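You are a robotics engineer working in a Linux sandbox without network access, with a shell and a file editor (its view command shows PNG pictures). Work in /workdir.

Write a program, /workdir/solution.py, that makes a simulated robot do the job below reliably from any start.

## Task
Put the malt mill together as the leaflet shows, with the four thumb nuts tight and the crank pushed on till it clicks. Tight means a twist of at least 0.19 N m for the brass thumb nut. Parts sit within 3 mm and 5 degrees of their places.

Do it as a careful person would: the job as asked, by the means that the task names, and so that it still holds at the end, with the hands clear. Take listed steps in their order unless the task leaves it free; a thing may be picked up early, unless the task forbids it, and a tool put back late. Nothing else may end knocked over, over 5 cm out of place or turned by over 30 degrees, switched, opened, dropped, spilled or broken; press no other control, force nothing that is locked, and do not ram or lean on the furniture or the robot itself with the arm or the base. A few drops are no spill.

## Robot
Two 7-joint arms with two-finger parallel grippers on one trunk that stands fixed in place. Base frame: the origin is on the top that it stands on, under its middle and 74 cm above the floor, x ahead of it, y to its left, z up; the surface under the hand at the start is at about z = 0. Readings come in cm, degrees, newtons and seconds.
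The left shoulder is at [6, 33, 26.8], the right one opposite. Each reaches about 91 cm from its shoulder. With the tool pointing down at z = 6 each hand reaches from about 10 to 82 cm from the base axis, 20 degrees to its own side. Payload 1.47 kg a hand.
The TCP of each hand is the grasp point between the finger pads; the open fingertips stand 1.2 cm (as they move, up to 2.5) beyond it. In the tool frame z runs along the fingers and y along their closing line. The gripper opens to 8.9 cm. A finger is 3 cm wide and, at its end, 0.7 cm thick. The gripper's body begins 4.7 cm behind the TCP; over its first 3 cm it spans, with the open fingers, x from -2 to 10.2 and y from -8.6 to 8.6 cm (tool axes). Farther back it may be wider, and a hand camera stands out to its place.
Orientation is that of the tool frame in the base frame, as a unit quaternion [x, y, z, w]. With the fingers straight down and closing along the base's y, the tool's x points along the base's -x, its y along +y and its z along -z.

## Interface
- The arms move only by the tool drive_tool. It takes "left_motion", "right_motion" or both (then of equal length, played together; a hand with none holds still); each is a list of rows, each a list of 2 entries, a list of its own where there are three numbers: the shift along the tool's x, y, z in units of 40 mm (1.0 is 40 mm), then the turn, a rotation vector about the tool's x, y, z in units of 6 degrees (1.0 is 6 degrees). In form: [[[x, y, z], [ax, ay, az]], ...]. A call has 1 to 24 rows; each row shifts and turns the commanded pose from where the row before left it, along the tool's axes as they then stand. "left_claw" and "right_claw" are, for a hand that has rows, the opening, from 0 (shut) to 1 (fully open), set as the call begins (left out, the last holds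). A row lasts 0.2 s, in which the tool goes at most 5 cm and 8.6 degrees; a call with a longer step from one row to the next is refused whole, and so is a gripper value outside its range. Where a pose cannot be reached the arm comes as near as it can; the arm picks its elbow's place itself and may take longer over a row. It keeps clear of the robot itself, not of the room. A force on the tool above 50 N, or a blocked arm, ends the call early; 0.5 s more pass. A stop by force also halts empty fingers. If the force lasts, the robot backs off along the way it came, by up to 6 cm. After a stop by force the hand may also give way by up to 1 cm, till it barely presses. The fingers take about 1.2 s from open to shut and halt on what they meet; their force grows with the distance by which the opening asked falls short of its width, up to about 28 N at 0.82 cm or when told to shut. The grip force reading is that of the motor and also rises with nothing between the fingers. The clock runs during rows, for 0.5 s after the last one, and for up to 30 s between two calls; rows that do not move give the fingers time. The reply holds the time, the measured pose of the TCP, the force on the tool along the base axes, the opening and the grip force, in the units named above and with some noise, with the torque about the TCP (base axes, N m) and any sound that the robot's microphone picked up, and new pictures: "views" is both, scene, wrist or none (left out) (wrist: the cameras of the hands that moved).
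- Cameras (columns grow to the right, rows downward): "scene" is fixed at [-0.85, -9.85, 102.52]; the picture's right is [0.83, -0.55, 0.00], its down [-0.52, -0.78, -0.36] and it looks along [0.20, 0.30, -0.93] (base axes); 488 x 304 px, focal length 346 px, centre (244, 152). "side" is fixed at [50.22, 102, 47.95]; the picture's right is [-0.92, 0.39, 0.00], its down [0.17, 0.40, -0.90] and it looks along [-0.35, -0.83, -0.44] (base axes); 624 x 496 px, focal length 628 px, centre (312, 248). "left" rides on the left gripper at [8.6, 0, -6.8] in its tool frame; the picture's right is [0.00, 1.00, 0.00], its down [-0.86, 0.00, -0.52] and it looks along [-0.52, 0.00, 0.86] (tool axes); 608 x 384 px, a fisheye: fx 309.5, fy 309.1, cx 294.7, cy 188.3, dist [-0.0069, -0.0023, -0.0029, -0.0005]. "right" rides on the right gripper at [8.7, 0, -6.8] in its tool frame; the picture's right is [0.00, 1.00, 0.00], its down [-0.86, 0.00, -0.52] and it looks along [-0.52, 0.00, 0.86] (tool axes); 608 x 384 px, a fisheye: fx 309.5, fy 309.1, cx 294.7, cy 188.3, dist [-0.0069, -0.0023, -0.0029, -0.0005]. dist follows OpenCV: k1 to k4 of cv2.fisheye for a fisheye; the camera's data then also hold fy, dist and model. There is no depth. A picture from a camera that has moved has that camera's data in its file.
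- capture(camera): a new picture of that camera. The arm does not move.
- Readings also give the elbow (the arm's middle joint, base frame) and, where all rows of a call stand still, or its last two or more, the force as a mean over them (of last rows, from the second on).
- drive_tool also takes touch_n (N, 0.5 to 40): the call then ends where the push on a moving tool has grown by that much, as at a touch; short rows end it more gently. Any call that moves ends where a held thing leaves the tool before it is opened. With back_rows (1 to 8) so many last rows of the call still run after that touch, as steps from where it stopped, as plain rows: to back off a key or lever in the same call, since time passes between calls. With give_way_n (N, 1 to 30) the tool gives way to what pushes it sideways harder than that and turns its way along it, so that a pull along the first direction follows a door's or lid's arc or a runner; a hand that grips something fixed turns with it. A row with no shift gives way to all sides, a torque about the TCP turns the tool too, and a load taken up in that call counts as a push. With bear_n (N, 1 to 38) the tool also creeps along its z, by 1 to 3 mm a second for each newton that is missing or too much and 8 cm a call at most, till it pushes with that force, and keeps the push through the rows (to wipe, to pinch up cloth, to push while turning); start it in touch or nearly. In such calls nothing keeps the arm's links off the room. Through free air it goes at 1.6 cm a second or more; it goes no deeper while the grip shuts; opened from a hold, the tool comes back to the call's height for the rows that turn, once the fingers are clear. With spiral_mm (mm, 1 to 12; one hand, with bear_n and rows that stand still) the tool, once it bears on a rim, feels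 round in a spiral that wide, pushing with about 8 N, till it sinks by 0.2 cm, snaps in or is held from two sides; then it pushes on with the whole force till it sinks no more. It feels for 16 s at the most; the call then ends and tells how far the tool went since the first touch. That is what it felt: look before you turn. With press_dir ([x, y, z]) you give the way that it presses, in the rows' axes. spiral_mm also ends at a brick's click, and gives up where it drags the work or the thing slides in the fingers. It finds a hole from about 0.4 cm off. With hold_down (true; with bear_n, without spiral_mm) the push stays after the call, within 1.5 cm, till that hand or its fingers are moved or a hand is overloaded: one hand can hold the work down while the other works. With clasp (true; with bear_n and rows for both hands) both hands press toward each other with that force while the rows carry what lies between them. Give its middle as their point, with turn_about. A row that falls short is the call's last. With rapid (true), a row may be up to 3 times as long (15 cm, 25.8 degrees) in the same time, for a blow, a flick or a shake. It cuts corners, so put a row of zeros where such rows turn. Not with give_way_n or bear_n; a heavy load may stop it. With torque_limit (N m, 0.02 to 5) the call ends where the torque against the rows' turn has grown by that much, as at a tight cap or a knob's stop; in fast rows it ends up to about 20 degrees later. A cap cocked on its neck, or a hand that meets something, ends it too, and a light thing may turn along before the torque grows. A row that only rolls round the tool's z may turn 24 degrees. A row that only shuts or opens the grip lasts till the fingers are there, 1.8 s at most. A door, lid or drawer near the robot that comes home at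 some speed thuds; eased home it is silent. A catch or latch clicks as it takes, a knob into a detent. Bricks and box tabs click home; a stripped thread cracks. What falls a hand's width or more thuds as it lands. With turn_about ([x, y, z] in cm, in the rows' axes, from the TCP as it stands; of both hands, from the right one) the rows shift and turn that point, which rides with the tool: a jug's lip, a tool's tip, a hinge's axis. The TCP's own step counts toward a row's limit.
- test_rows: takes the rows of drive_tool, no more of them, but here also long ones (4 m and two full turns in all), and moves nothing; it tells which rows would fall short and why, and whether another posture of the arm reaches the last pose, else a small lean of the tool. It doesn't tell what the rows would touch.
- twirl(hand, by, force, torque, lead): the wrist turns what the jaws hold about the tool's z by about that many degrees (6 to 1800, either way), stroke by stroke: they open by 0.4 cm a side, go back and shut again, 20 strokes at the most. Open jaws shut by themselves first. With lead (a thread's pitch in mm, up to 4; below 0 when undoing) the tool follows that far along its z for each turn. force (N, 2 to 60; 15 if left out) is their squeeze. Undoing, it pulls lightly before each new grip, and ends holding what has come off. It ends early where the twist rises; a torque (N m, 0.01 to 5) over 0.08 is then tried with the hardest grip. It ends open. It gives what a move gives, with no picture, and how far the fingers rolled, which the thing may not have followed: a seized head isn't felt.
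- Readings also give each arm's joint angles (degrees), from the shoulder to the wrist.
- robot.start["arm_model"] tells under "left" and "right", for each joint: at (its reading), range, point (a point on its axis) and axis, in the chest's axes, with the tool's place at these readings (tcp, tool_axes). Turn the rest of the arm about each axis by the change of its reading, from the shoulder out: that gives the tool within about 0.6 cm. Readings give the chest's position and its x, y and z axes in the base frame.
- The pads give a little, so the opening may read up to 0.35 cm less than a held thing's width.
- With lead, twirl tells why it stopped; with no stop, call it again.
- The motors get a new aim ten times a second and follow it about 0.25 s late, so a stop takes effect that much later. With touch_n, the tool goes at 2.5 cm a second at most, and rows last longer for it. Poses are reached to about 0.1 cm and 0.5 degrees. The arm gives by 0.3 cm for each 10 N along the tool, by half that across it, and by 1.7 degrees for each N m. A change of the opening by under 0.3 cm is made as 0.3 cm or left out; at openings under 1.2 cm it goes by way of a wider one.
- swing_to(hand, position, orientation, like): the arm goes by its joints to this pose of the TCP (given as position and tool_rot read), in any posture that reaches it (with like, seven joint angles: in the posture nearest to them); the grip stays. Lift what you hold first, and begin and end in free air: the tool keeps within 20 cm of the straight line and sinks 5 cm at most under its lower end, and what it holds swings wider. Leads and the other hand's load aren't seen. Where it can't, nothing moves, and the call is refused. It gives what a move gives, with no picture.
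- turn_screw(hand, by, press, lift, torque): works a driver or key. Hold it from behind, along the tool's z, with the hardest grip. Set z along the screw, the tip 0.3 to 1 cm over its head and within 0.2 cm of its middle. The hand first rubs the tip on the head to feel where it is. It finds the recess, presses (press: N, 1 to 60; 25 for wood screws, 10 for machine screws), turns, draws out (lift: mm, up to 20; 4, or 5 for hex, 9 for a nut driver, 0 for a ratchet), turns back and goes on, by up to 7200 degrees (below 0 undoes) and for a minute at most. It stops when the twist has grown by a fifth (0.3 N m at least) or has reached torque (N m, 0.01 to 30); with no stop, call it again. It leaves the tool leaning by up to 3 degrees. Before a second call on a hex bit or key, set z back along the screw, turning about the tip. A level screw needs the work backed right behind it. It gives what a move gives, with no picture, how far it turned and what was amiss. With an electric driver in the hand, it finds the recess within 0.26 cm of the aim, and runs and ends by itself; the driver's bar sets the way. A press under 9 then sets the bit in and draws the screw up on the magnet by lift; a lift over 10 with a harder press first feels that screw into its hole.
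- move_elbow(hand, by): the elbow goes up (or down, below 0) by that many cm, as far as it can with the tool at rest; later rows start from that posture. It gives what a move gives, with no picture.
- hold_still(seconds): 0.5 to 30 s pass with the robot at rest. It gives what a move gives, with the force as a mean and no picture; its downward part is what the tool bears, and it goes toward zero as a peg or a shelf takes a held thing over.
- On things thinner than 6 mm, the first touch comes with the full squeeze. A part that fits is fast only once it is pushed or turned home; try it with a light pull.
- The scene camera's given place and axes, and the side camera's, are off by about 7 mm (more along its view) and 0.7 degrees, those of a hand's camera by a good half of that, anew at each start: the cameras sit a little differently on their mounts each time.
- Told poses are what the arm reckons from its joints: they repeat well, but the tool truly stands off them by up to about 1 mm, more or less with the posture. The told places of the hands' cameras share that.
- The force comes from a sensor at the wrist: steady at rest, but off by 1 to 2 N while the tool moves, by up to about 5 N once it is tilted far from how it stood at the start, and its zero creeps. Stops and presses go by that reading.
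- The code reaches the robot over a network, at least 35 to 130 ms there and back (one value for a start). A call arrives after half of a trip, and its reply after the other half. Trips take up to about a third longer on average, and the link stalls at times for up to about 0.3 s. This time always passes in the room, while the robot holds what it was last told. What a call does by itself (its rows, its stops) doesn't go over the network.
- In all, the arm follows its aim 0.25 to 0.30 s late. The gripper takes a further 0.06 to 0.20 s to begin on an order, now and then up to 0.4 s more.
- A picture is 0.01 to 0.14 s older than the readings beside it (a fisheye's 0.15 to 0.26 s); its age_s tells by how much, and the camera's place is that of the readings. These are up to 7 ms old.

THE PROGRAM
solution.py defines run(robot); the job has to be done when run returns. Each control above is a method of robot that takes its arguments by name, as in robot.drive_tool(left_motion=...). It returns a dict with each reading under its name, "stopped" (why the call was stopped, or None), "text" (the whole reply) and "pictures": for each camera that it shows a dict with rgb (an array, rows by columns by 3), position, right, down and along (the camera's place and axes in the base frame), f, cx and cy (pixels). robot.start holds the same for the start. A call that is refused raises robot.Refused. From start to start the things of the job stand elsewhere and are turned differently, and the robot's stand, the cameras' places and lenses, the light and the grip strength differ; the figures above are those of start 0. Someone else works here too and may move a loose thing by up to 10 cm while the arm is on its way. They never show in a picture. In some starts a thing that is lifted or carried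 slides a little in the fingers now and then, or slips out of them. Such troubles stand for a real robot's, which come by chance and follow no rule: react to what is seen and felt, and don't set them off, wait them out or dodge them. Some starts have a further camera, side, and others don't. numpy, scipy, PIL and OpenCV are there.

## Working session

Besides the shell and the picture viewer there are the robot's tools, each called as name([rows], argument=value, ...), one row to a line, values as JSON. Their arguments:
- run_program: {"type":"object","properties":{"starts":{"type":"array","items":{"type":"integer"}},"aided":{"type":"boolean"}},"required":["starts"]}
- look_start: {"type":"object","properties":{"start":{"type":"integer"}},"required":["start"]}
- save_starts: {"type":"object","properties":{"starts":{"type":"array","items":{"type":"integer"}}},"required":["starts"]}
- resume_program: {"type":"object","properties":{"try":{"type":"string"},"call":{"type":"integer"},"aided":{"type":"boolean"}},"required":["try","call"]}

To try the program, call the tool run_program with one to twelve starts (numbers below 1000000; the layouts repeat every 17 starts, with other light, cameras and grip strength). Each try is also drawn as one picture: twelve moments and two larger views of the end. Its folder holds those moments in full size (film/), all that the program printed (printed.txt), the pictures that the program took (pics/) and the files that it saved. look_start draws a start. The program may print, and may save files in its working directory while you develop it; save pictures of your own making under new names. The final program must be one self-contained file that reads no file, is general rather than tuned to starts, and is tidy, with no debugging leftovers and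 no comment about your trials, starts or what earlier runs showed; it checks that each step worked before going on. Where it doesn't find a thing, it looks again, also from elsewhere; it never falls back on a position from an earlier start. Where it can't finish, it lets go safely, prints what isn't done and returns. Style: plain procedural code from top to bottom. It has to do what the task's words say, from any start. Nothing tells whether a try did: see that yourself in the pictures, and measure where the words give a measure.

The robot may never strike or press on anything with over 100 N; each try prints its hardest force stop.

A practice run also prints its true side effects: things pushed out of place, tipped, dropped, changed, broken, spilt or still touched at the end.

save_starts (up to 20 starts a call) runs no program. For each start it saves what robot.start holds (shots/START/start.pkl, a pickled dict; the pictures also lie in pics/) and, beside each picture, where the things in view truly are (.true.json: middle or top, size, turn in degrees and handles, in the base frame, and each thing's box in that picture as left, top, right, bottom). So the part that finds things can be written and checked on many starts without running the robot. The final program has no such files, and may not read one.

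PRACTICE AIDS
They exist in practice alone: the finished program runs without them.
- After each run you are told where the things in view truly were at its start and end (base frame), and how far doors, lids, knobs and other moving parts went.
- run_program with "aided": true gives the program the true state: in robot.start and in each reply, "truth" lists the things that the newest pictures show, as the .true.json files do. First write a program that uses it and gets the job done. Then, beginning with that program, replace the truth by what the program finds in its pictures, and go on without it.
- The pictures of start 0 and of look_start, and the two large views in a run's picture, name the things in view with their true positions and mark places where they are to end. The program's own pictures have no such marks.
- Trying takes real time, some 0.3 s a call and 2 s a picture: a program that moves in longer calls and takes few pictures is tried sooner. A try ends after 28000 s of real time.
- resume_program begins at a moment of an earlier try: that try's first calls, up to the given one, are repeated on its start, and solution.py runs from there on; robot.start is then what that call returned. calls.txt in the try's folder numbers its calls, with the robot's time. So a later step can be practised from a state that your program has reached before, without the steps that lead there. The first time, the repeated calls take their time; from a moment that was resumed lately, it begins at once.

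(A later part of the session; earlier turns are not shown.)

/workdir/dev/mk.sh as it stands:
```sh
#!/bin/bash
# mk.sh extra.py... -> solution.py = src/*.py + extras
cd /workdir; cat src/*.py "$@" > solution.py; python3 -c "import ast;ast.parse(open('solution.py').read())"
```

```bash
cd /workdir && cat src/h_build.py && sed -n 255,406p src/f_find.py
```

```text
# ---------------------------------------------------------------- building the mill

UPWARD, OUTWARD = np.array([0, 0, 1.0]), np.array([1.0, 0, 0])
SLIPS = combinations(np.arange(-1.5, 1.51, 0.15), [0], np.arange(-0.6, 1.1, 0.2), [0], np.arange(-21, 22, 3), [0])
LEAST_TWIST, MOST_TWIST, STROKE, NUT_OPEN = 0.26, 0.34, 258, 3.6
HOLDS = ([(x, 6.4 * side, 90 * side + aside) for x in (-3, 0, 3) for side in SIDES for aside in (-25, 25)]
         + [(-7.7, y, 180) for y in (-5, 5)])
CRANK_SEAT = shift(9.4, -SEAT_Y, AXIS_Z)
HUB_GIVE, HUB_STEP = np.array([0.06, 0, 0, 0, 1.5, 1.5]), np.array([0.3, 0, 0, 0, 1, 1])

# For each kind: the way back from its seat, how far back it is lined up, how far back it may be let go, and the touch force.
FITTING = {'block': (UPWARD, 6.6, 0, 8), 'idler': (UPWARD, 5, 0, 8), 'drive': (UPWARD, 5, 0, 8), 'bar': (UPWARD, 4.4, 1.4, 8),
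           'nut': (UPWARD, 2.3, 0.1, 4), 'hopper': (UPWARD, 2.4, 0, 4), 'crank': (OUTWARD, 2.8, 0.2, 4)}


def sight_frame(job, view):
    """Correct the frame's pose by a picture."""
    frame = job['frame']
    before = frame['pose'] = level(frame, frame['pose'])
    refine(job, [view], [(frame, LYING)], blurs=(5, 3, 1.8, 1.1, 0.8))
    if match(job, view, frame)[0] < FAIR_MATCH:
        frame.update(pose=before, lost=True)
        raise Stuck('the frame is not where it was')


def line_up(job, part, place):
    """Bring a held part to a pose in the mill's frame, by pictures that show both."""
    wobble = 3 if part['name'] in ('hopper', 'crank') else 0.4
    for _ in range(5):
        view = look(job, part['hand'])
        if search(job, view, part, (0.3, 0.04, 0.1, wobble, 3, 0.4), SLIPS) < FAIR_MATCH:
            raise Stuck(f"the {part['kind']} is not clearly seen between the fingers")
        sight_frame(job, view)
        goal = job['frame']['pose'] @ place
        distance, angle = apart(held_pose(job, part), goal)
        if not bring(job, part, goal, step=0.5, touch_n=6):
            raise Stuck(f"the {part['kind']} cannot be lined up")
        part['unloaded'] = job['now']
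        if distance < 0.2 and angle < 1.5:
            return


def insert(job, kind, seats):
    """Take a part and slide it to one of the seats, which are alike; gives the part, still held, and the seat."""
    frame, (back, start, end, force) = job['frame'], FITTING[kind]
    ways = [[frame['pose'] @ shift(*back * distance) @ seat for distance in (start + 3, end)] for seat in seats]
    part, plan = plan_fitting(job, kind, ways)
    seat = next(seat for seat, way in zip(seats, ways) if way is plan['way'])
    take(job, part, plan)
    lift_and_carry(job, part, plan['to'])
    hand = plan['hand']

    def slide_home():
        glide(job, hand, frame['pose'] @ shift(*back * (end - 0.3)) @ seat @ inv(part['in hand']), step=0.4, touch_n=force)
        return back @ (inv(frame['pose']) @ held_pose(job, part) - seat)[:3, 3] < end + 0.4 or not is_gripped(job, hand, part)

    def feel_round():
        ahead = -back @ (inv(tool(job, hand)) @ frame['pose'])[:3, :3].T
        drive(job, hand, [np.zeros(6)], bear_n=force + 1, spiral_mm=4, press_dir=ahead.tolist())
        return back @ (inv(frame['pose']) @ held_pose(job, part) - seat)[:3, 3] < end + 0.4 or slide_home()

    for _ in range(3):
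        line_up(job, part, shift(*back * start) @ seat)
        if slide_home() or feel_round():
            return part, seat
        bring(job, part, frame['pose'] @ shift(*back * (start + 1)) @ seat)
    raise Stuck(f'the {kind} does not go onto its seat')


def mount_part(job, kind, seats):
    """Put a part on the mill and see that it stays there."""
    part, seat = insert(job, kind, seats)
    hand = part['hand']
    let_go(job, part)
    for again in (False, True):
        part['pose'] = job['frame']['pose'] @ seat
        views = pictures_of(job, hand, [(part['pose'][:3, 3], range(0, 360, 45))], (24, 30)) if again else [look(job, hand)]
        refine(job, views, [(part, (0.1, 0.1, 0.2, 1, 1, 1))])
        if views and match(job, views[0], part)[0] > 0.3:
            part.update({'on': job['frame'], 'seat': seat, 'fitted by': hand})
            return
    lose(part)
    raise Stuck(f'the {kind} is not seen on its seat')


def mounted(job, kind, spot):
    return next(part for part in job['parts'] if part['kind'] == kind and part.get('on') and norm(part['seat'][:2, 3] - spot) < 0.1)


def point_at(job, hand, point):
    """Swing the shut fingers above a point of the mill, their flats facing along the rollers; gives the tool pose with the tips on it."""
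    poses = [job['frame']['pose'] @ shift(*point) @ turn(2, yaw) @ DOWN @ shift(z=-fingertip(0)) for yaw in (90, 270)]
    go_to_any(job, hand, [(shift(z=5) @ T, 0) for T in poses])
    return min(poses, key=lambda T: apart(tool(job, hand), T)[1])


def centre_rollers(job, hand, side, beyond):
    """Push the shaft ends on one side of the mill in to their places, or a little beyond."""
    inward = -side * job['frame']['pose'][:3, 0]
    for y, end in ((2.2, 8.8), (-2.2, SHAFT_END if side > 0 else 8.8)):
        T = point_at(job, hand, (side * (end + FINGERTIP_THICKNESS + 0.8), y, AXIS_Z - 0.5))
        if glide(job, hand, T, step=0.5, touch_n=6):
            glide(job, hand, shift(*inward * (0.8 + beyond)) @ T, step=0.15, touch_n=12)
            glide(job, hand, T)
        glide(job, hand, shift(z=5) @ T)


def press_bar(job, spot):
    """Press a bar down beside its pin until it is felt to lie on its block. It stays high where a roller's barrel is under it."""
    hand = mounted(job, 'bar', spot)['fitted by']
    park(job, OTHER[hand])
    set_gap(job, hand, 0)
    for attempt, y in enumerate((2.4, -2.4, 2.4)):
        if attempt:
            centre_rollers(job, hand, np.sign(spot[0]), 0.15 * (attempt - 1))
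        T = point_at(job, hand, (spot[0], y, BAR_TOP))
        glide(job, hand, shift(z=-0.4) @ T, step=0.4, touch_n=6)
        height = tool(job, hand)[2, 3] - T[2, 3]
        glide(job, hand, shift(z=5) @ T)
        if abs(height) < 0.25:
            return
    raise Stuck('a bar does not lie on its block')


def roll(job, hand, angle, gap, sink, **options):
    """Set the fingers, move a little along the tool's z and roll about it."""
    count = int(abs(angle) / 23.5) + 1
    rows = [np.zeros(6), np.eye(6)[2] * sink] + [np.eye(6)[5] * angle / count] * count
    return drive(job, hand, rows, **{hand + '_claw': gap / FULL_GAP}, **options)


def wind_back(job, hand, sink=0.0):
    """With open fingers, roll the wrist back so far that it has room for a whole stroke."""
    roll(job, hand, -140 - joints(job, hand)[6] * JOINT_SIGN[hand][6], NUT_OPEN, sink)


def twist_on(job, hand):
    """Grip a nut and turn it on in small steps, till the twist is ample or the pads slide; gives the greatest twist in N m."""
    unloaded, greatest = job['now'][hand + '_ft_torque'][2], 0
    set_gap(job, hand, 0)
    for step in range(18):
        greatest = max(greatest, drive(job, hand, [np.eye(6)[5] * 4])[hand + '_ft_torque'][2] - unloaded)
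        if greatest > MOST_TWIST or (step > 5 and greatest < 0.08):
            break
    set_gap(job, hand, NUT_OPEN)
    return greatest


def tighten(job, spot):
    """Spin a nut down its stud, then twist it tight."""
    nut = mounted(job, 'nut', spot)
    hand, height = nut['fitted by'], BAR_TOP + 0.85 + fingertip(WIDTH['nut'])

    def round_nut(rise):
        return shift(*carry(job['frame']['pose'], (*spot, height + rise))) @ turn(2, yaw_of(tool(job, hand)) + 180) @ DOWN

    park(job, OTHER[hand])
    go_to_any(job, hand, [(round_nut(5) @ S, 0) for S in ALL_TURNS])
    wind_back(job, hand)
    sight_frame(job, look(job, hand))
    if not glide(job, hand, round_nut(0), step=0.5, touch_n=6):
        raise Stuck('the fingers cannot get round a nut')
    for _ in range(20):
        stopped = roll(job, hand, STROKE, 0, 0.13, torque_limit=0.07)['stopped']
        if not is_gripped(job, hand, nut):
            raise Stuck('a nut is not between the fingers')
        wind_back(job, hand, -0.13)
        glide(job, hand, round_nut(0))
        if stopped:
            if twist_on(job, hand) > LEAST_TWIST:
                glide(job, hand, round_nut(HOVER))
                nut['seat'] = shift(*spot, BAR_TOP)
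                return
            wind_back(job, hand)
            glide(job, hand, round_nut(0))
    raise Stuck('a nut has not come tight')


def hold_mill(job, hand):
    """Press the shut fingers on the frame's base so that the mill stands fast."""
    set_gap(job, hand, 0)
    balls, solids, choices = tool_balls(job, hand), obstacles(job), []
    for (x, y, outward), lean, spin in itertools.product(HOLDS, (25, 35, 50), range(0, 360, 90)):
        tips = job['frame']['pose'] @ shift(x, y, BASE_TOP + 1.8) @ turn(2, outward) @ turn(1, lean)
        T = tips @ DOWN @ turn(2, spin) @ shift(z=-fingertip(0))
        way = [T @ shift(z=-HOVER), T, shift(z=-0.5) @ T]
        if tool_room(solids, way, balls) > 0.2:
            choices.append((*best_posture(job, hand, way, balls), T))
    posture, _, T = min(choices, key=lambda choice: choice[1], default=[None] * 3)
    if posture is None:
        raise Stuck(f'the {hand} arm cannot hold the mill')
    travel(job, hand, posture)
    glide(job, hand, T, step=0.5, touch_n=6)
    drive(job, hand, [np.zeros(6)] * 12, bear_n=18, press_dir=(-T[2, :3]).tolist(), hold_down=True)


def load_on_hub(job, crank):
    """The force and moment that the crank meets at its hub, in the mill's axes, and the hub's pose in these axes."""
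    hand = crank['hand']
    hub = pose(carry(held_pose(job, crank), (0.9, 0, 0)), job['frame']['pose'][:3, :3])
    force, torque = [np.subtract(job['now'][hand + key], crank['unloaded'][hand + key]) for key in ('_contact_force', '_ft_torque')]
    moment = torque + np.cross(tool(job, hand)[:3, 3] - hub[:3, 3], force) / 100
    return np.r_[force @ hub[:3, :3], moment @ hub[:3, :3]], hub


def bear_on_hub(job, crank, push):
    """Step towards a push along the shaft, giving way to what would cock the hub; gives the push reached and whether it clicked."""
    load, hub = load_on_hub(job, crank)
    step = np.clip((load - np.eye(6)[0] * push) * HUB_GIVE, -HUB_STEP, HUB_STEP)
    seen = inv(tool(job, crank['hand'])) @ hub
    heard = drive(job, crank['hand'], [untwist(seen @ twist(step) @ inv(seen))])['text']
    check_grip(job, crank)
    return load_on_hub(job, crank)[0][0], 'snap' in heard


def mount_crank(job):
    """Push the crank onto the drive shaft until it clicks, try it with a light pull, and slide the roller back to its middle."""
    crank, _ = insert(job, 'crank', [CRANK_SEAT])
    helper, outward = OTHER[crank['hand']], job['frame']['pose'][:3, 0]
    try:
        hold_mill(job, helper)
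    except Stuck as mishap:
        print('Mishap:', mishap)
    clicked = any(bear_on_hub(job, crank, push)[1] for push in np.linspace(8, 29, 24))
    holds = any(bear_on_hub(job, crank, -7)[0] < -5 for _ in range(16))
    pulled = held_pose(job, crank)
    if not (clicked and holds):
        bring(job, crank, shift(*3 * outward) @ pulled, step=0.4)
        raise Stuck('the crank has not clicked home')
    for _ in range(8):
        if outward @ (pulled - held_pose(job, crank))[:3, 3] < 0.3:
            bear_on_hub(job, crank, 5)
    glide(job, helper, tool(job, helper) @ shift(z=-HOVER))
    let_go(job, crank)
    crank.update({'kind': 'crank', 'on': job['frame'], 'seat': CRANK_SEAT @ turn(0, -90), 'fitted by': OTHER[helper]})


def hang_crank(job):
    """Close the fingers on the crank's handle at its lowest point, which leaves the crank at rest and hanging straight down."""
    crank = mounted(job, 'crank', CRANK_SEAT[:2, 3])
    hand, below = crank['fitted by'], job['frame']['pose'] @ shift(0, -CRANK_THROW, 0.4 - CRANK_THROW) @ CRANK_SEAT
    park(job, OTHER[hand])
    set_gap(job, hand, FULL_GAP)
    poses = [below @ hold for hold, _ in grips_of('crank', exact=True)]
    go_to_any(job, hand, [(T @ shift(z=-HOVER), 0) for T in poses])
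    T = min(poses, key=lambda T: apart(tool(job, hand), T)[1])
    glide(job, hand, T, step=0.5, touch_n=8)
    set_gap(job, hand, 0)
    if not is_gripped(job, hand, crank):
        raise Stuck("the crank's handle is not between the fingers")
    set_gap(job, hand, WIDTH['crank'] + OPENING)
    glide(job, hand, T @ shift(z=-HOVER))


# ---------------------------------------------------------------- the whole job

def free_hands(job):
    """Lay back whatever a hand still holds, and bring the hands into free air."""
    for hand in HANDS:
        part = held_by(job, hand)
        if part:
            set_gap(job, hand, 0)
            if not is_gripped(job, hand, part):
                part['pose'] = level(part, held_pose(job, part))
                lose(part)
            elif part is job['frame']:
                set_down(job, part, level(part, held_pose(job, part)))
            else:
                travel(job, hand, part['taken from'])
                set_down(job, part, part['pose'])
        if tool(job, hand)[2, 3] < 16 or tool_room(obstacles(job), [tool(job, hand)], tool_balls(job, hand)) < 2:
            set_gap(job, hand, gap_of(job, hand) + OPENING)
            glide(job, hand, tool(job, hand) @ shift(z=-HOVER))


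def persist(job, step, *arguments):
    """Do a step, putting things right after each mishap; tells whether it was done."""
    for attempt in range(12):
        try:
            if attempt:
                place = min((tool(job, hand)[:3, 3] for hand in HANDS), key=lambda place: place[2])
                free_hands(job)
            if attempt and step is not survey:
                seek(job, place[:2])
            step(job, *arguments)
            return True
        except (Stuck, job['robot'].Refused) as mishap:
            print('Mishap:', mishap)
    return False


def plan_of_work():
    """The leaflet's steps in their order: what each achieves, its function and its arguments."""
    studs = [(x * PLATE_X, y * STUD_Y) for x, y in ((-1, -1), (1, 1), (1, -1), (-1, 1))]
    steps = [('parts found', survey), ('frame set up', set_up_frame)]
    steps += [('bearing block', mount_part, 'block', [shift(x, 0, PLATE_TOP) @ S for S in HALF_TURNS]) for x in both(PLATE_X)]
    steps += [('idler roller', mount_part, 'idler', [shift(0, SEAT_Y, AXIS_Z) @ S for S in HALF_TURNS]),
              ('drive roller', mount_part, 'drive', [shift(0, -SEAT_Y, AXIS_Z) @ turn(0, 52)])]
    for x in both(PLATE_X):
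        steps += [('bearing bar', mount_part, 'bar', [shift(x, 0, BLOCK_TOP) @ S for S in HALF_TURNS]),
                  ('bar pressed down', press_bar, (x, 0))]
    steps += [('thumb nut', mount_part, 'nut', [shift(*stud, THREAD_TOP) @ S for S in ALL_TURNS]) for stud in studs]
    steps += [('nut tightened', tighten, stud) for stud in studs]
    steps += [('hopper', mount_part, 'hopper', [shift(z=BAR_TOP) @ S for S in HALF_TURNS])]
    return steps + [('crank', mount_crank), ('crank left hanging down', hang_crank)]


def withdraw(job):
    free_hands(job)
    for hand in HANDS:
        park(job, hand)


def run(robot):
    kinds = ['frame', 'leaflet', 'hopper', 'drive', 'idler', 'cradle', 'crank'] + ['block', 'bar'] * 2 + ['nut'] * 4
    parts = [{'name': kind, 'kind': kind, 'lost': True, 'pose': shift(*TABLE.mean(0)), 'spread': LYING,
              'searches': 0, 'tried grips': [], 'tried places': []} for kind in kinds]
    job = {'robot': robot, 'now': robot.start, 'room': np.concatenate([ROOM, UNSEEN]), 'parts': parts, 'frame': parts[0]}
    steps = plan_of_work()
    while steps and persist(job, *steps[0][1:]):
        steps.pop(0)
    try:
        withdraw(job)
    except (Stuck, robot.Refused) as mishap:
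        print('Mishap:', mishap)
    print('Not done: ' + ', '.join(step[0] for step in steps) if steps else 'The mill is put together.')
SHOVES = combinations(np.arange(-11, 11.1, 0.5), np.arange(-11, 11.1, 0.5), [0], [0], [0], np.arange(-40, 41, 4))

# How high a part can stand, and where things may stand before they have been seen.
TALLEST = {'hopper': 17, 'frame': 15, 'block': 12.5, 'bar': 12.5}
UNSEEN = np.array([box((-5, 99), (-28, 199), (0, 16)),
                   hull([(x, y, z) for x, z in ((42, 0), (55, 28), (70, 28), (70, 0)) for y in (-15, 56)])])


def in_plain_sight(job, T, point):
    """Whether the camera of a tool at this pose sees a point well past all that is known."""
    return not hidden(things(job), (T @ MOUNT)[:3, 3], point[None], -0.6)[0]


def pictures_of(job, hand, aims, distances, tilts=(20, 5), plain=False):
    """Pictures from above of those (target, yaws) aims that an arm can reach; the first distance and tilt are preferred."""
    park(job, OTHER[hand])
    views = []
    for target, yaws in aims:
        choices = [(shift(*target) @ turn(2, yaw) @ turn(1, tilt) @ DOWN @ shift(*-carry(MOUNT, (0, -0.15 * distance, distance))),
                    0.3 * abs(tilt - tilts[0]) + abs(distance - distances[0])) for yaw in yaws for tilt in tilts for distance in distances]
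        try:
            go_to_any(job, hand, [(T, penalty) for T, penalty in choices if not plain or in_plain_sight(job, T, target)])
        except Stuck:
            continue
        views.append(look(job, hand))
    return views


def pictures_of_frame(job, hand, tilts):
    """Pictures of the frame from both of its long sides."""
    T = job['frame']['pose']
    aims = [(carry(T, (0, 4 * side, 6)), yaw_of(T) - 90 * side + np.array([0, -30, 30])) for side in SIDES]
    return pictures_of(job, hand, aims, (27, 33), tilts)


def lost_parts(job):
    return [part for part in job['parts'] if part.get('lost') and part['kind'] not in FIXTURES]


def lowest(job, hand):
    """The height of the lowest point of a tool."""
    balls = tool_balls(job, hand)
    return (carry(tool(job, hand), balls[:, :3])[:, 2] - balls[:, 3]).min()


def pictures_of_spot(job, spot, sides, distances, tilts):
    """Pictures of a spot from these sides, in plain sight if that can be. The tools keep above whatever is lost."""
    room, views = job['room'], []
    hands = sorted(HANDS, key=lambda hand: abs(norm(SHOULDER[hand][:2] - spot[:2]) - 35))
    height = max([TALLEST.get(part['name'], 3) for part in lost_parts(job)], default=3)
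    for hand in HANDS:
        above = shift(z=height + 3 - lowest(job, hand)) @ tool(job, hand)
        if lowest(job, hand) < height + 2 and follow(hand, joints(job, hand), above) is not None:
            glide(job, hand, above)
        height = min(height, lowest(job, hand) - 2)
    job['room'] = np.array([*room, box(both(99), both(199), (-9, height))])
    try:
        for side in sides:
            for plain, hand in itertools.product((True, False), hands):
                taken = pictures_of(job, hand, [(spot, side + np.arange(0, 180, 45))], distances, tilts, plain)
                views += taken
                if taken:
                    break
    finally:
        job['room'] = room
    return views


def lose(part):
    """Note that a part has to be looked for."""
    part.update(kind=part['name'], hand=None, lost=True)


def review(job, view):
    """Note as lost each lying part that a picture ought to show well and does not."""
    for part in lying_parts(job, None):
        near = norm(camera_of(job, view)[:3, 3] - part['pose'][:3, 3]) < 48
        if part['kind'] not in FIXTURES and near and exposure(job, [view], part) > 0.7:
            before = part['pose']
            refine(job, [view], [(part, LYING)])
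            if match(job, view, part)[0] < 0.3:
                lose(part)
            part['pose'] = before


def recognise(job, view, part, spot):
    """Whether a lost part is seen near a spot in a picture, and again in close pictures from two sides."""
    if part is job['frame']:
        part['lost'] = False
        return search(job, view, part, LYING, SHOVES) > 0.55
    if identify(job, [view], part, spot + np.array([[-16], [16]])) < (0.4 if part['name'] == 'hopper' else 0.45):
        return False
    middle, reach = carry(part['pose'], SHAPES[part['kind']]['balls'][:, :3].mean(0)), 3 if part['name'] == 'nut' else 12
    close = pictures_of_spot(job, middle, (0, 180), (30, 36) if part['name'] == 'hopper' else (21, 27, 33), (-10, 0, 15))
    close = [view for view in close if in_plain_sight(job, view['tool'], middle)] or close
    enough = 0.63 if part['name'] == 'bar' else 0.56
    return bool(close) and identify(job, close, part, middle[:2] + np.array([[-reach], [reach]])) > enough


def seek(job, place=None):
    """Look over a place, and look for lost parts: twice where the first was last seen, then outwards over the whole mat."""
    def wanted():
        return [part for part in lost_parts(job) if part['searches'] < 2]

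    last = wanted()[0]['pose'][:2, 3] if wanted() else place
    if last is None:
        return
    for k, spot in enumerate([last, last, *sorted(SEARCH_SPOTS, key=lambda spot: norm(spot - last))]):
        for view in pictures_of_spot(job, np.r_[spot, 0], [180 * k], (34, 42), (20, 5)):
            review(job, view)
            for part in wanted():
                before = part['pose']
                if recognise(job, view, part, spot):
                    part.update(lost=False, spread=LYING if part is job['frame'] else DROPPED)
                else:
                    part.update(lost=True, kind=part['name'], pose=before)
        if not wanted():
            return
    for part in wanted():
        part['searches'] += 1


def survey(job):
    """Find all parts and the frame's label side, and learn how the hand cameras sit on their mounts."""
    frame = job['frame']
    views = pictures_of(job, 'right', OVERVIEW['right'], [44]) + pictures_of(job, 'left', OVERVIEW['left'], [44])
    if not views:
        raise Stuck('the arms cannot look at the mat')
    job['mount'] = {hand: MOUNT for hand in HANDS}
    frame.update(pose=candidates(job, views, 'frame', 1)[0][1], lost=False)
    views += pictures_of_frame(job, 'left', (0, 10)) + pictures_of_frame(job, 'right', (0, 10))
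    refine(job, views, [(frame, LYING)], (0.3, 0.3, 0.3, 0.4, 0.4, 0.4), blurs=(5, 4, 3, 2, 1.2))
    if belief(job, views, frame) < 0.5:
        frame['lost'] = True
        raise Stuck('the frame is not clearly seen')
    for kind in dict.fromkeys(part['kind'] for part in job['parts'] if part.get('lost')):
        find(job, views, kind)
    found = [part for part in job['parts'] if not part.get('lost')]
    refine(job, views, [(part, LYING) for part in found if part['kind'] not in FIXTURES],
           (0.2, 0.2, 0.2, 0.3, 0.3, 0.3), blurs=(1.5, 1, 0.8))
    vote = label_side(job, views, frame)
    for hand in HANDS:
        vote = vote or label_side(job, pictures_of_frame(job, hand, (-15, -5)), frame)
    if not vote:
        raise Stuck("the frame's label is not seen")
    frame['pose'] = frame['pose'] @ turn(2, 180 * (vote > 0))
    job['mat end'] = mat_end(job, views)
    leaflet_found = any(part['kind'] == 'leaflet' for part in found)
    job['room'] = np.array([*ROOM, box((-99, 99), (job['mat end'] + 3, 199), (0, 10.5)), *UNSEEN[1 + leaflet_found:]])
    seek(job)
```

```bash
cd /workdir && pgrep -af p6.py; cat /tmp/a.txt /tmp/b.txt | cut -c1-150 | head -60
```

```text
#312 The mill is put together.
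layout 0 sim 514 real 86 takes 14 fake 0 frame [29. 15.] -60
#330 The mill is put together.
layout 1 sim 510 real 101 takes 15 fake 0 frame [30. 19.] -84
#362 The mill is put together.
layout 2 sim 567 real 176 takes 16 fake 1 frame [28. 19.] -42
#294 The mill is put together.
layout 9 sim 488 real 57 takes 13 fake 0 frame [29. 15.] -60
#307 The mill is put together.
layout 10 sim 498 real 69 takes 14 fake 0 frame [28. 13.] -66
#356 The mill is put together.
layout 11 sim 573 real 166 takes 16 fake 0 frame [28. 17.] -48
#308 The mill is put together.
layout 12 sim 506 real 70 takes 14 fake 0 frame [29. 16.] -60
#337 The mill is put together.
layout 13 sim 541 real 87 takes 15 fake 0 frame [30. 15.] -60
#291 The mill is put together.
layout 14 sim 483 real 74 takes 14 fake 0 frame [31. 19.] -78
```

```bash
cd /workdir && (OMP_NUM_THREADS=1 nohup python3 dev/p6.py 3 4 5 6 7 8 > /tmp/a.txt 2>&1 &) ; (OMP_NUM_THREADS=1 nohup python3 dev/p6.py 15 16 > /tmp/b.txt 2>&1 &) ; cat src/b_parts.py; sed -n 1,254p src/f_find.py
```

```text
# ---------------------------------------------------------------- the parts
# Each part is described in its own frame: z is up when it lies on the mat as delivered. The mill's
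# x runs along the rollers towards the crank and its label faces -y.

PLATE_X, STUD_Y, SEAT_Y = 6.0, 4.8, 1.6
BASE_TOP, PLATE_TOP, BLOCK_TOP, BAR_TOP, THREAD_TOP, STUD_TOP = 2.0, 8.8, 11.0, 12.6, 13.1, 14.6
AXIS_Z, SHAFT_END, CRANK_THROW = 11.0, 11.2, 7.4
SIDES = (-1, 1)
ROLLERS, FIXTURES = ('idler', 'drive'), ('cradle', 'leaflet')


def shape(solids, edges, balls, rest=0.0):
    """Solids for sight lines and clearance, visible edges, covering balls, and the origin's height on the mat."""
    return {'solids': np.array(solids), 'edges': np.concatenate(edges), 'balls': np.concatenate(balls), 'rest': rest}


def frame_shape():
    slabs = [(both(8.5), both(7.5), (0, BASE_TOP))] + [(both(0.8, s * PLATE_X), both(6.2), (BASE_TOP, PLATE_TOP)) for s in SIDES]
    rods = ([((sx * PLATE_X, sy * STUD_Y, PLATE_TOP), (sx * PLATE_X, sy * STUD_Y, STUD_TOP), 0.3) for sx in SIDES for sy in SIDES]
            + [((-5.2, s * 5.4, 7.1), (5.2, s * 5.4, 7.1), 0.4) for s in SIDES])
    return shape([box(*slab) for slab in slabs] + [rod(*r) for r in rods],
                 [rectangle(xs, ys, zs[1]) for xs, ys, zs in slabs]
                 + [line((x, y, zs[0]), (x, y, zs[1])) for xs, ys, zs in slabs[1:] for x in xs for y in ys],
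                 [balls_along((-7.6, y, 1), (7.6, y, 1), 1.05) for y in (-6.6, -2.2, 2.2, 6.6)]
                 + [balls_along((s * 7.6, -6.6, 1), (s * 7.6, 6.6, 1), 1.05) for s in SIDES]
                 + [balls_along((s * PLATE_X, -5, z), (s * PLATE_X, 5, z), 1.6) for s in SIDES for z in (5, 8, 13)])


def beam_edges(height, notched):
    """The edges of a bearing block or bar; its two seats are cut into the face at the height given."""
    spans = [(-6.2, -SEAT_Y - 0.53), (0.53 - SEAT_Y, SEAT_Y - 0.53), (SEAT_Y + 0.53, 6.2)]
    arcs = np.concatenate([ring((sx * 0.8, sy * SEAT_Y, notched), 0, 0.53, 14) for sx in SIDES for sy in SIDES])
    return ([rectangle(both(0.8), span, notched, 0.25) for span in spans] + [rectangle(both(0.8), both(6.2), height - notched, 0.25)]
            + [line((sx * 0.8, sy * 6.2, 0), (sx * 0.8, sy * 6.2, height), step=0.25) for sx in SIDES for sy in SIDES]
            + [ring((0, s * STUD_Y, z), 2, 0.36, 12) for s in SIDES for z in (0, height)]
            + [arcs[abs(arcs[:, 2] - height / 2) < height / 2]])


def roller_shape(end):
    return shape([rod((-5, 0, 0), (5, 0, 0), 1.5), rod((-8.8, 0, 0), (end, 0, 0), 0.5)],
                 [barrel((-5, 0, 0), (5, 0, 0), 1.5), barrel((-8.7, 0, 0), (-5, 0, 0), 0.5), barrel((5, 0, 0), (end - 0.1, 0, 0), 0.5)]
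                 + [ring((5 * s, 0, 0), 0, 1.5, 24) for s in SIDES] + [ring((x, 0, 0), 0, 0.45, 10) for x in (-8.8, end)],
                 [balls_along((-8.4, 0, 0), (end - 0.4, 0, 0), 0.55), balls_along((-3.8, 0, 0), (3.8, 0, 0), 1.55)], rest=1.5)


def cradle_shape():
    rails = [(both(0.5, s * 5.9), span, (0.4, 2.3)) for s in SIDES for span in ((-6, -4.1), (-2.9, 2.9), (4.1, 6))]
    return shape([box(both(6.4), both(6), (0, 0.4))] + [box(*rail) for rail in rails],
                 [rectangle(both(6.4), both(6), 0.4)] + [rectangle(xs, ys, 2.3) for xs, ys, _ in rails], [np.zeros((0, 4))])


def hopper_shape():
    levels = [(5.0, 2.6, 0.0), (5.0, 2.6, 2.6), (8.5, 6.4, 8.4), (8.5, 6.4, 10.0)]
    corners = [(-1, -1), (1, -1), (1, 1), (-1, 1)]
    walls = [hull([(sx * (x - inset), sy * (y - inset), z) for x, y, z in levels[k:k + 2] for sx, sy in (corners[c - 1], corners[c])
                   for inset in (0, 0.2)]) for k in range(3) for c in range(4)]
    creases = [line(*[(sx * x, sy * y, z) for x, y, z in levels[k:k + 2]], step=0.4) for k in range(3) for sx, sy in corners]
    outlines = [rectangle(both(x), both(y), z, 0.4) for x, y, z in levels + [(4.85, 2.45, 2.6), (8.35, 6.25, 8.4), (8.33, 6.24, 10.0)]]
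    tabs = [(both(1, s * PLATE_X), both(2.6)) for s in SIDES]
    return shape(walls + [box(*tab, (0, 0.25)) for tab in tabs],
                 creases + outlines + [rectangle(*tab, 0.25) for tab in tabs] + [ring((s * PLATE_X, 0, 0.25), 2, 0.4, 12) for s in SIDES],
                 [balls_along((-6, y, 1), (6, y, 1), 1.05) for y in (-1.6, 0, 1.6)]
                 + [balls_along(*[(sx * x, sy * y, z) for sx, sy in (corners[c - 1], corners[c])], 1.3)
                    for x, y, z in ((4.8, 2.5, 4), (6.1, 3.9, 6.2), (7.4, 5.3, 8.8)) for c in range(4)])


def crank_shape():
    """The origin is the mouth of the bore; x runs out along the handle and y along the arm."""
    hub, handle = ((0.05, 0, 0), (2.33, 0, 0), 1.19), ((3.1, CRANK_THROW, 0), (8.6, CRANK_THROW, 0), 1.21)
    rails = ([barrel((x, 1.2, z), (x, 8.05, z), 0.155) for x in (1.59, 2.03) for z in both(0.7)]
             + [barrel((x, 8.2, -0.7), (x, 8.2, 0.7), 0.155) for x in (1.59, 2.03)])
    return shape([rod(*hub), rod((2.6, CRANK_THROW, 0), (8.9, CRANK_THROW, 0), 1.21), box((1.43, 2.19), (0.7, 8.36), both(0.85))],
                 [barrel(*hub, step=0.2), barrel(*handle), *rails, ring((0, 0, 0), 0, 1.09, 28), ring((2.38, 0, 0), 0, 1.09, 28),
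                  ring((9.26, CRANK_THROW, 0), 0, 0.89, 20)],
                 [[(1.2, 0, 0, 1.4)], balls_along((2, 1, 0), (2, 7.6, 0), 0.95),
                  balls_along((3.3, CRANK_THROW, 0), (8.2, CRANK_THROW, 0), 1.25)], rest=1.2)


def leaflet_shape():
    """The origin is the middle of the sheet's lower edge; it leans back along x."""
    sheet = [(0, -21, 0), (0, 21, 0), (13.2, 21, 26.5), (13.2, -21, 26.5)]
    return shape([hull(sheet + [(19.3, -21, 0), (19.3, 21, 0)])],
                 [line(sheet[k - 1], sheet[k], step=0.7) for k in range(4)], [np.zeros((0, 4))])


SHAPES = {
    'frame': frame_shape(),
    'block': shape([box(both(0.8), both(6.2), (0, 2.2))], beam_edges(2.2, 2.2), [balls_along((0, -5.3, 1.1), (0, 5.3, 1.1), 1.15)]),
    'bar': shape([box(both(0.8), both(6.2), (0, 1.6)), rod((0, 0, 1.6), (0, 0, 2.8), 0.25)],
                 beam_edges(1.6, 0.0) + [barrel((0, 0, 1.6), (0, 0, 2.8), 0.25, 0.2)], [balls_along((0, -5.4, 0.9), (0, 5.4, 0.9), 0.95)]),
    'idler': roller_shape(8.8),
    'drive': roller_shape(SHAFT_END),
    'nut': shape([rod((0, 0, 0.55), (0, 0, 1.7), 1.3), rod((0, 0, 0), (0, 0, 0.55), 0.8)],
                 [ring((0, 0, 1.7), 2, 1.222, 32), ring((0, 0, 1.7), 2, 0.31, 12), ring((0, 0, 0.6), 2, 1.265, 24),
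                  barrel((0, 0, 0.65), (0, 0, 1.6), 1.28, 0.2), ring((0, 0, 0), 2, 0.77, 20), ring((0, 0, 0), 2, 0.35, 12),
                  barrel((0, 0, 0.05), (0, 0, 0.46), 0.8, 0.2)], [[(0, 0, 1.2, 1.25)]]),
    'hopper': hopper_shape(),
    'crank': crank_shape(),
    'cradle': cradle_shape(),
    'leaflet': leaflet_shape(),
}

# The other ways in which a part can come to rest: its name, the turn that lays it so, the spot and the
# width at which it is then gripped (always across y), and how it is to be laid next to get it upright.
FALLEN = {
    'tipped nut': ('nut', turn(1, 50), (0, 0, 1.1), 2.6, 'nut'),
    'nut on its rim': ('nut', turn(1, 90), (0, 0, 1.1), 2.6, 'nut'),
    'overturned nut': ('nut', turn(1, 180), (0, 0, 1.1), 2.6, 'nut on its rim'),
    'block on end': ('block', turn(2, 90) @ turn(0, 90), (0, 3.2, 1.1), 1.6, 'block'),
    'block on its side': ('block', turn(2, 90) @ turn(1, 90), (0, 3.2, 1.1), 2.2, 'block on end'),
    'overturned block': ('block', turn(2, 90) @ turn(1, 180), (0, 3.2, 1.1), 1.6, 'block on end'),
    'bar on end': ('bar', turn(2, 90) @ turn(0, 90), (0, 3.2, 0.8), 1.6, 'bar'),
    'bar on its side': ('bar', turn(2, 90) @ turn(1, 90), (0, 3.6, 0.8), 1.6, 'bar on end'),
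    'hopper on its side': ('hopper', turn(2, 90) @ turn(0, 65.7), (8.4, 0, 9.3), 0.3, 'hopper'),
    'hopper on end': ('hopper', turn(1, 80), (0, 6.3, 9.3), 0.3, 'hopper'),
    'overturned hopper': ('hopper', turn(1, 180), (0, 0, 1.0), 5.2, 'hopper on end'),
    'overturned crank': ('crank', turn(0, 180), None, 2.4, None),
}


def tilted(own, tilt):
    edges = moved_edges(tilt, own['edges'])
    bottom = (edges[:, 2] - abs(edges[:, 6]) * norm(edges[:, 3:5])).min()
    return shape(moved(tilt, own['solids']), [edges], [np.c_[carry(tilt, own['balls'][:, :3]), own['balls'][:, 3]]], -bottom)


SHAPES.update({kind: tilted(SHAPES[name], tilt) for kind, (name, tilt, *_) in FALLEN.items()})

# The walls, the shelf, the camera mast and the feet of the two arms.
ROOM = np.array([box((-99, 99), (-99, -52), (0, 200)), box((64, 99), (-99, 199), (0, 200)), box((-99, -9), (-99, -5), (0, 200)),
                 rod((0, 0, 0), (0, 0, 4.3), 4.8), rod((0, 0, 4), (0, 0, 8.5), 3.9), box((-11, 6.2), both(2.6), (8, 10.8)),
                 rod((0, 0, 10), (-27, -2, 108), 1.9)]
                + [rod((6, y, 0), (6, y, 1.1), 6.5) for y in (-33, 33)] + [box((-4.5, 2), both(2.5, y), (0, 6)) for y in (-33, 33)])

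# What stands on the mat and can block a camera's view: the mast and the arms' columns.
POSTS = np.array([*ROOM[3:], *(rod((6, y, 0), (6, y, 32), 4.9) for y in (-33, 33))])


# ---------------------------------------------------------------- finding the parts
# Pictures are mapped onto a level grid at the height of a part's top. There the part is a flat
# pattern of edges and colours, which is tried at every place and yaw.

CELL = 0.25
TABLE = np.array([[-12.0, -34.0], [66.0, 72.0]])


def spots(xs, ys, colour):
    return [(x, y, colour) for x in xs for y in ys]


def pattern(height, period, edges, colours):
    """The top height, the yaw after which the pattern repeats, and its edges and coloured spots."""
    return {'height': height, 'period': period, 'edges': np.concatenate(edges), 'colours': colours}


def flat(*corners):
    return np.concatenate([line((*a, 0), (*b, 0), step=0.7) for a, b in zip(corners, corners[1:])])


BEAM_OUTLINE = [rectangle(both(0.8), both(6.2), 0, 0.7)] + [ring((0, s * STUD_Y, 0), 2, 0.36, 4) for s in SIDES]
BEAM_SPOTS = ((-0.3, 0.3), (-5.7, -3.9, -2.7, 0, 2.7, 3.9, 5.7))
PATTERNS = {
    'leaflet': pattern(0, 360, [flat((0, -21), (0, 21))] + [flat((0, 21 * s), (1.5, 21 * s)) for s in SIDES],
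                       spots([1], range(-20, 21, 2), 'paper') + spots([-1], range(-20, 21, 2), 'mat')
                       + spots([0.3, 0.6, 0.9], (-23, -22, 22, 23), 'mat')),
    'frame': pattern(PLATE_TOP, 180, [rectangle(both(0.8, s * PLATE_X), both(6.2), 0, 0.7) for s in SIDES],
                     spots((-6, 6), range(-4, 5), 'grey') + spots((-3, 0, 3), (-2, 0, 2), 'wood')),
    'cradle': pattern(2.3, 180, [rectangle(both(0.5, s * 5.9), both(6), 0, 0.7) for s in SIDES],
                      spots((-5.9, 5.9), (-5, -2, -1, 0, 1, 2, 5), 'wood')
                      + spots((-3, 0, 3), [0], 'wood') + spots((-8, 8), (-1, 1), 'mat')),
    'drive': pattern(2.2, 360, [rectangle(both(5), both(1.5), 0, 0.7), rectangle((-8.8, -5), both(0.5), 0, 0.7),
                                rectangle((5, SHAFT_END), both(0.5), 0, 0.5)],
                     spots((-8, -3, 3, 9.3, 9.6, 9.9, 10.2, 10.5, 10.8), [0], 'grey')),
    'idler': pattern(2.2, 180, [rectangle(both(5), both(1.5), 0, 0.7)] + [rectangle(both(1.9, 6.9 * s), both(0.5), 0, 0.7) for s in SIDES],
                     spots((-8, -3, 0, 3, 8), [0], 'grey') + spots((-10.2, 10.2), [0], 'mat')),
    'hopper': pattern(10, 180, [rectangle(both(8.4), both(6.3), 0, 0.7)], spots((-6, -3, 0, 3, 6), (-4.5, 4.5), 'grey')),
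    'crank': pattern(1.3, 360, [rectangle((0, 2.4), both(1.2), 0, 0.5), flat((1.6, 1.2), (1.6, 8.4)), flat((2.3, 1.2), (2.3, 6.2)),
                                rectangle((2.3, 9.2), both(1.2, CRANK_THROW), 0, 0.7)],
                     spots((3, 4.4, 5.8, 7.2, 8.6), (6.9, 7.9), 'red')
                     + spots((0.6, 1.8), (-0.5, 0.5), 'black') + spots([2], (2, 3.5, 5), 'black')),
    'block': pattern(2.2, 180, BEAM_OUTLINE, spots(*BEAM_SPOTS, 'brass')),
    'bar': pattern(1.6, 180, BEAM_OUTLINE, spots(*BEAM_SPOTS, 'black') + spots((-3.5, 3.5), (-4, 0, 4), 'mat')),
    'nut': pattern(1.7, 1, [ring((0, 0, 0), 2, 1.27, 20), ring((0, 0, 0), 2, 0.31, 4)],
                   spots((-0.6, 0.6), (-0.6, 0.6), 'brass') + spots((-0.85, 0.85), [0], 'brass') + spots((-2, 2), (-2, 2), 'mat')),
}


def ramp(value, low, high):
    return np.clip((value - low) / (high - low), 0, 1)


def grid(area, height, cell):
    xs, ys = [np.arange(low + cell / 2, high, cell) for low, high in area.T]
    return np.stack([*np.meshgrid(xs, ys, indexing='ij'), np.full((len(xs), len(ys)), height)], -1)


def tints(image):
    """Logarithmic warmth, redness and brightness of the square roots of RGB values."""
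    red, green, blue = np.moveaxis(2 * np.log(image), -1, 0)
    return np.stack([red - blue, red - green, green], -1)


def mat_tints(job, view):
    """The tints of the mat: the commonest bluish colour on the table."""
    pixels = project(job, view, grid(np.array([[0, -34], [50, 58]]), 0, 1.0))
    seen = tints(sample(view['image'], pixels)[in_picture(view, pixels)])
    seen = seen[seen[:, 2] > np.percentile(seen[:, 2], 20)]
    return np.median(seen[seen[:, 0] <= np.percentile(seen[:, 0], 45)], 0)


def colours_of(job, view, image):
    warm, red, bright = np.moveaxis(tints(image) - mat_tints(job, view), -1, 0)
    plain, dark = 1 - ramp(red, 0.65, 0.9), ramp(-bright, 0.25, 0.6) * (1 - ramp(warm, 0.55, 0.75))
    sheen = ramp(warm, 0.1, 0.17) * (1 - ramp(warm, 0.28, 0.4)) * (1 - ramp(bright, 0.45, 0.7))
    return {'mat': (1 - ramp(warm, 0.1, 0.22)) * ramp(bright, -1.1, -0.7), 'red': ramp(red, 0.6, 0.9),
            'brass': np.maximum(ramp(warm, 0.6, 0.95), ramp(warm, 0.2, 0.35) * ramp(bright, 0.45, 0.7)) * plain,
            'wood': ramp(warm, 0.45, 0.65) * plain, 'black': np.maximum(dark, sheen),
            'grey': ramp(warm, 0.08, 0.18) * (1 - ramp(warm, 0.45, 0.6)), 'paper': ramp(warm, 0.15, 0.28) * ramp(bright, 0, 0.2)}


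def level_maps(job, views, area, height):
    """Edge and colour maps of a level, averaged over the pictures in which each cell is in sight."""
    points, sums, count = grid(area, height, CELL), {}, 0
    coarse = points[2::4, 2::4]
    for view in views:
        pixels = project(job, view, points)
        eye = camera_of(job, view)[:3, 3]
        clear = ~hidden(screens(job, view), eye, coarse.reshape(-1, 3) - (0, 0, 0.2)).reshape(coarse.shape[:2])
        weight = in_picture(view, pixels) * cv2.resize(clear.astype(np.float32), points.shape[1::-1])
        weight = (weight * ((eye[2] - height) / norm(points - eye)) ** 3).astype(np.float32)
        image = sample(view['image'], pixels)
        for name, layer in [*enumerate(edge_maps(image, view['grain'])), *colours_of(job, view, image).items()]:
            sums[name] = sums.get(name, 0) + weight * layer
        count = count + weight
    return {name: (layer / (count + 0.05)).astype(np.float32) for name, layer in sums.items()}


def candidates(job, views, kind, count):
    """The poses on the mat at which a kind of part fits the pictures best."""
    plan = PATTERNS[kind]
    pad = int(norm(plan['edges'][:, :2]).max() / CELL) + 12
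    maps = level_maps(job, views, TABLE + np.array([[-1], [1]]) * pad * CELL, plan['height'])
    rows, columns = np.array(maps[0].shape) - 2 * pad

    def mean_of(points, names):
        cells = np.round(points / CELL).astype(int) + pad
        return sum(maps[name][r:r + rows, c:c + columns] for (r, c), name in zip(cells, names)) / len(names)

    yaws = np.arange(-12, 12.1, 1) if kind == 'leaflet' else np.arange(0, plan['period'], 3)
    best, best_yaw = np.zeros((rows, columns)), np.zeros((rows, columns))
    for yaw in yaws:
        R = rot(2, yaw)[:2, :2]
        normals = np.degrees(np.arctan2(plan['edges'][:, 4], plan['edges'][:, 3])) + yaw + 90
        edges = mean_of(plan['edges'][:, :2] @ R.T, np.round(normals * BINS / 180).astype(int) % BINS)
        colours = mean_of(np.array([spot[:2] for spot in plan['colours']]) @ R.T, [spot[2] for spot in plan['colours']])
        score = edges * (colours + 0.1)
        best_yaw[score > best] = yaw
        best = np.maximum(best, score)
    found, height = [], plan['height'] if kind in ROLLERS else SHAPES[kind]['rest']
    for _ in range(count):
        r, c = np.unravel_index(best.argmax(), best.shape)
        found.append((best[r, c], shift(*(TABLE[0] + (np.array([r, c]) + 0.5) * CELL), height) @ turn(2, best_yaw[r, c])))
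        best[max(r - 7, 0):r + 8, max(c - 7, 0):c + 8] = 0
    return found


LYING, DROPPED, PROPPED = (0.5, 0.5, 0.04, 0.15, 0.15, 3), (0.5, 0.5, 0.25, 2, 2, 4), (0.7, 0.7, 0.5, 7, 7, 5)
LIFTS = (0, 0.9, 1.9)
TUMBLES = np.random.default_rng(0).uniform(-1, 1, (12000, 6)) * (2, 2, 1.5, 22, 22, 15)


def belief(job, views, part):
    """How well a part matches the pictures that show it, the near ones counting most."""
    scores, counts = np.array([match(job, view, part) for view in views]).T
    weights = counts / np.array([norm(camera_of(job, view)[:3, 3] - place_in(view, part)[:3, 3]) for view in views]) ** 2
    return scores @ weights / (weights.sum() + 1e-9)


def overlaps(job, part):
    """Whether a part would lie inside something else."""
    balls = SHAPES[part['kind']]['balls']
    others = [solids_of(other) for other in job['parts'] if other is not part and not other.get('lost') and not other.get('hand')
              and not (other['kind'] == 'cradle' and part['kind'] in ROLLERS)]
    return (distance_to(np.concatenate([ROOM[3:]] + others), carry(part['pose'], balls[:, :3])) < 0.4 * balls[:, 3:]).any()


def find(job, views, kind):
    """Look for the lost parts of a kind in these pictures."""
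    missing = [part for part in job['parts'] if part['kind'] == kind and part.get('lost')]
    rated, trial = [], missing[0]
    last_seen = trial['pose']
    found = [(score, T) for score, T in candidates(job, views, kind, 40) if not overlaps(job, {'kind': kind, 'pose': T})]
    for score, T in found[:3 + 4 * len(missing)]:
        if score > max(0.15, 0.4 * found[0][0]):
            trial.update(pose=T, lost=False)
            refine(job, views, [(trial, (0.5, 0.5, 0.5, 1, 1, 3) if kind in ROLLERS else LYING)], blurs=(2.5, 1.5, 1.0))
            rated.append((score, belief(job, views, trial), trial['pose']))
    trial.update(pose=last_seen, lost=True)
    for score, fit, T in sorted(rated, key=lambda rating: -rating[0] * rating[1]):
        if missing and fit > (0.3 if kind in FIXTURES else 0.5) and not overlaps(job, {'kind': kind, 'pose': T}):
            missing.pop(0).update(pose=T, lost=False)


def exposure(job, views, part):
    """How fully these pictures show a part (0 to 1): neither hidden by other things nor cut off by their borders."""
    seen = sum(len(outline(job, view, part, screens(job, view))[0]) for view in views)
    in_sight = sum(len(outline(job, view, part, solids_of(part))[0]) for view in views)
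    return seen / max(in_sight, 0.25 * len(views) * len(SHAPES[part['kind']]['edges']))


def guesses(job, views, part, area, lift):
    """(score, pose) for each yaw of a part that lies as it does now, at a height above the mat."""
    own, colours = SHAPES[part['kind']], {spot[2] for spot in PATTERNS[part['name']]['colours']} - {'mat'}
    balls = own['balls'][:, :3]
    height = balls[-1, 2] + own['rest'] + lift
    cells = grid(area, height, CELL)[level_maps(job, views, area, height)[PATTERNS[part['name']]['colours'][0][2]] > 0.4]
    cells = cells[(distance_to(things(job), cells).min(1) > 0) & (cells[:, 1] < job['mat end'] + 3 + height)]
    if lift and part['kind'] not in ROLLERS:
        cells = cells[distance_to(things(job), cells * (1, 1, 0) + (0, 0, lift / 2)).min(1) < norm(balls - balls[-1]).max() + 1]
    cells = np.random.default_rng(0).permutation(cells)[:1500]
    if not len(cells):
        return []
    painted = [np.max([layer for name, layer in colours_of(job, view, view['image']).items() if name in colours], 0).astype(np.float32)
               for view in views]
    middle, rated = np.median(cells, 0), []
    offsets = (cells - middle)[:, None]
    for yaw in range(0, 1 if part['kind'] in ('nut', 'overturned nut') else 360, 10 if part['name'] == 'nut' else 5):
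        part['pose'] = shift(*middle) @ turn(2, yaw) @ shift(*-balls[-1])
        inside = carry(part['pose'], balls[::len(balls) // 16 + 1]) + offsets
        colour = np.mean([sample(paint, project(job, view, inside)).mean(1) for view, paint in zip(views, painted)], 0)
        likely, scores = colour >= 0.6 * colour.max(), 0
        for view in views:
            points, _, normals = outline(job, view, part, solids_of(part))
            some = slice(None, None, len(points) // 120 + 1)
            scores = scores + edge_scores(job, view, points[some] + offsets[likely], normals[some]) * (colour[likely] + 0.3)
        rated.append((scores.max(), shift(*offsets[likely][scores.argmax(), 0]) @ part['pose']))
    return rated


def identify(job, views, part, area):
    """Look for a lost part in an area, whichever way up it lies; gives the match, and leaves the part in its likeliest pose.

    Near other things it is also looked for above the mat, since it may lie on them or lean against them."""
    name = part['name']
    fits = [(0, name, part['pose'])]
    for part['kind'], lift in itertools.product([name] + [kind for kind in FALLEN if FALLEN[kind][0] == name], LIFTS):
        rated = sorted(guesses(job, views, part, area, lift), key=lambda guess: -guess[0])
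        for rank in range(4):
            if not rated:
                break
            T = rated[0][1]
            part.update(pose=T, lost=False)
            for view in views if name in ('hopper', 'crank') and lift == LIFTS[1] and rank < 2 else ():
                search(job, view, part, PROPPED, TUMBLES)
            refine(job, views, [(part, PROPPED if lift else DROPPED)])
            credit = ramp(exposure(job, views, part), 0.2, 0.6) * (not overlaps(job, part)) * (0.95 if lift else 1)
            fits.append((credit * belief(job, views, part), part['kind'], part['pose']))
            part['lost'] = True
            rated = [guess for guess in rated if apart(guess[1], T)[1] > 25]
    score, part['kind'], part['pose'] = max(fits, key=lambda fit: fit[0])
    return score


def label_side(job, views, frame):
    """Which long face of the base bears the red label: below zero for -y, above for +y, zero if no picture tells."""
    xs = np.repeat(np.arange(-7.75, 8, 0.5), 4)
    vote = 0
    for view, side in itertools.product(views, SIDES):
        points = carry(frame['pose'], np.c_[xs, np.full(len(xs), 7.55 * side), np.resize((0.5, 0.8, 1.1, 1.4), len(xs))])
        eye, pixels = camera_of(job, view)[:3, 3], project(job, view, points)
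        seen = in_picture(view, pixels) & ~hidden(screens(job, view), eye, points)
        middle, flanks = seen & (abs(xs) < 3.6), seen & (abs(xs) > 4.8)
        sight = eye - points.mean(0)
        pixels_per_cm = side * unit(sight) @ frame['pose'][:3, 1] * view['picture']['f'] / norm(sight)
        if middle.sum() > 30 and flanks.sum() > 15 and pixels_per_cm > 0.8 and match(job, view, frame)[0] > 0.5:
            redness = tints(sample(view['image'], pixels[None]))[0] @ (-1, 2, 0)
            vote += side * pixels_per_cm * np.sign(np.median(redness[middle]) - np.median(redness[flanks]) - 0.09)
    return vote


def mat_end(job, views):
    """The y at which the mat ends and the neighbouring work place begins."""
    area = np.array([[0.0, 52], [56, 72]])
    share = np.percentile(level_maps(job, views, area, 0)['mat'], 75, axis=0)
    return area[0, 1] + CELL * (share > 0.5).sum()


# ---------------------------------------------------------------- looking around

OVERVIEW = {'right': [((30, -10, 0), (180, 135, 225)), ((12, 8, 0), (90, 45, 135)), ((42, 8, 0), (0, -45, 45))],
            'left': [((32, 30, 0), (180, 225, 135)), ((38, 48, 0), (270, 315, 0)), ((14, 50, 0), (270, 225, 315))]}
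SEARCH_SPOTS = combinations((10, 26, 42), np.arange(-24, 57, 16))
```

```bash
cd /workdir && for i in $(seq 56); do pgrep -f p6.py >/dev/null || break; sleep 10; done; cat /tmp/a.txt /tmp/b.txt | cut -c1-150 | head -40; dev/mk.sh dev/dbg.py
```

```text
#334 The mill is put together.
layout 3 sim 544 real 223 takes 15 fake 0 frame [27. 15.] -60
#313 The mill is put together.
layout 4 sim 516 real 71 takes 14 fake 0 frame [29. 15.] -60
#347 The mill is put together.
layout 5 sim 554 real 266 takes 16 fake 0 frame [28. 16.] -60
#406 The mill is put together.
layout 15 sim 639 real 73 takes 18 fake 0 frame [27. 14.] -78
#336 The mill is put together.
layout 16 sim 543 real 122 takes 15 fake 0 frame [32. 22.] -78
```

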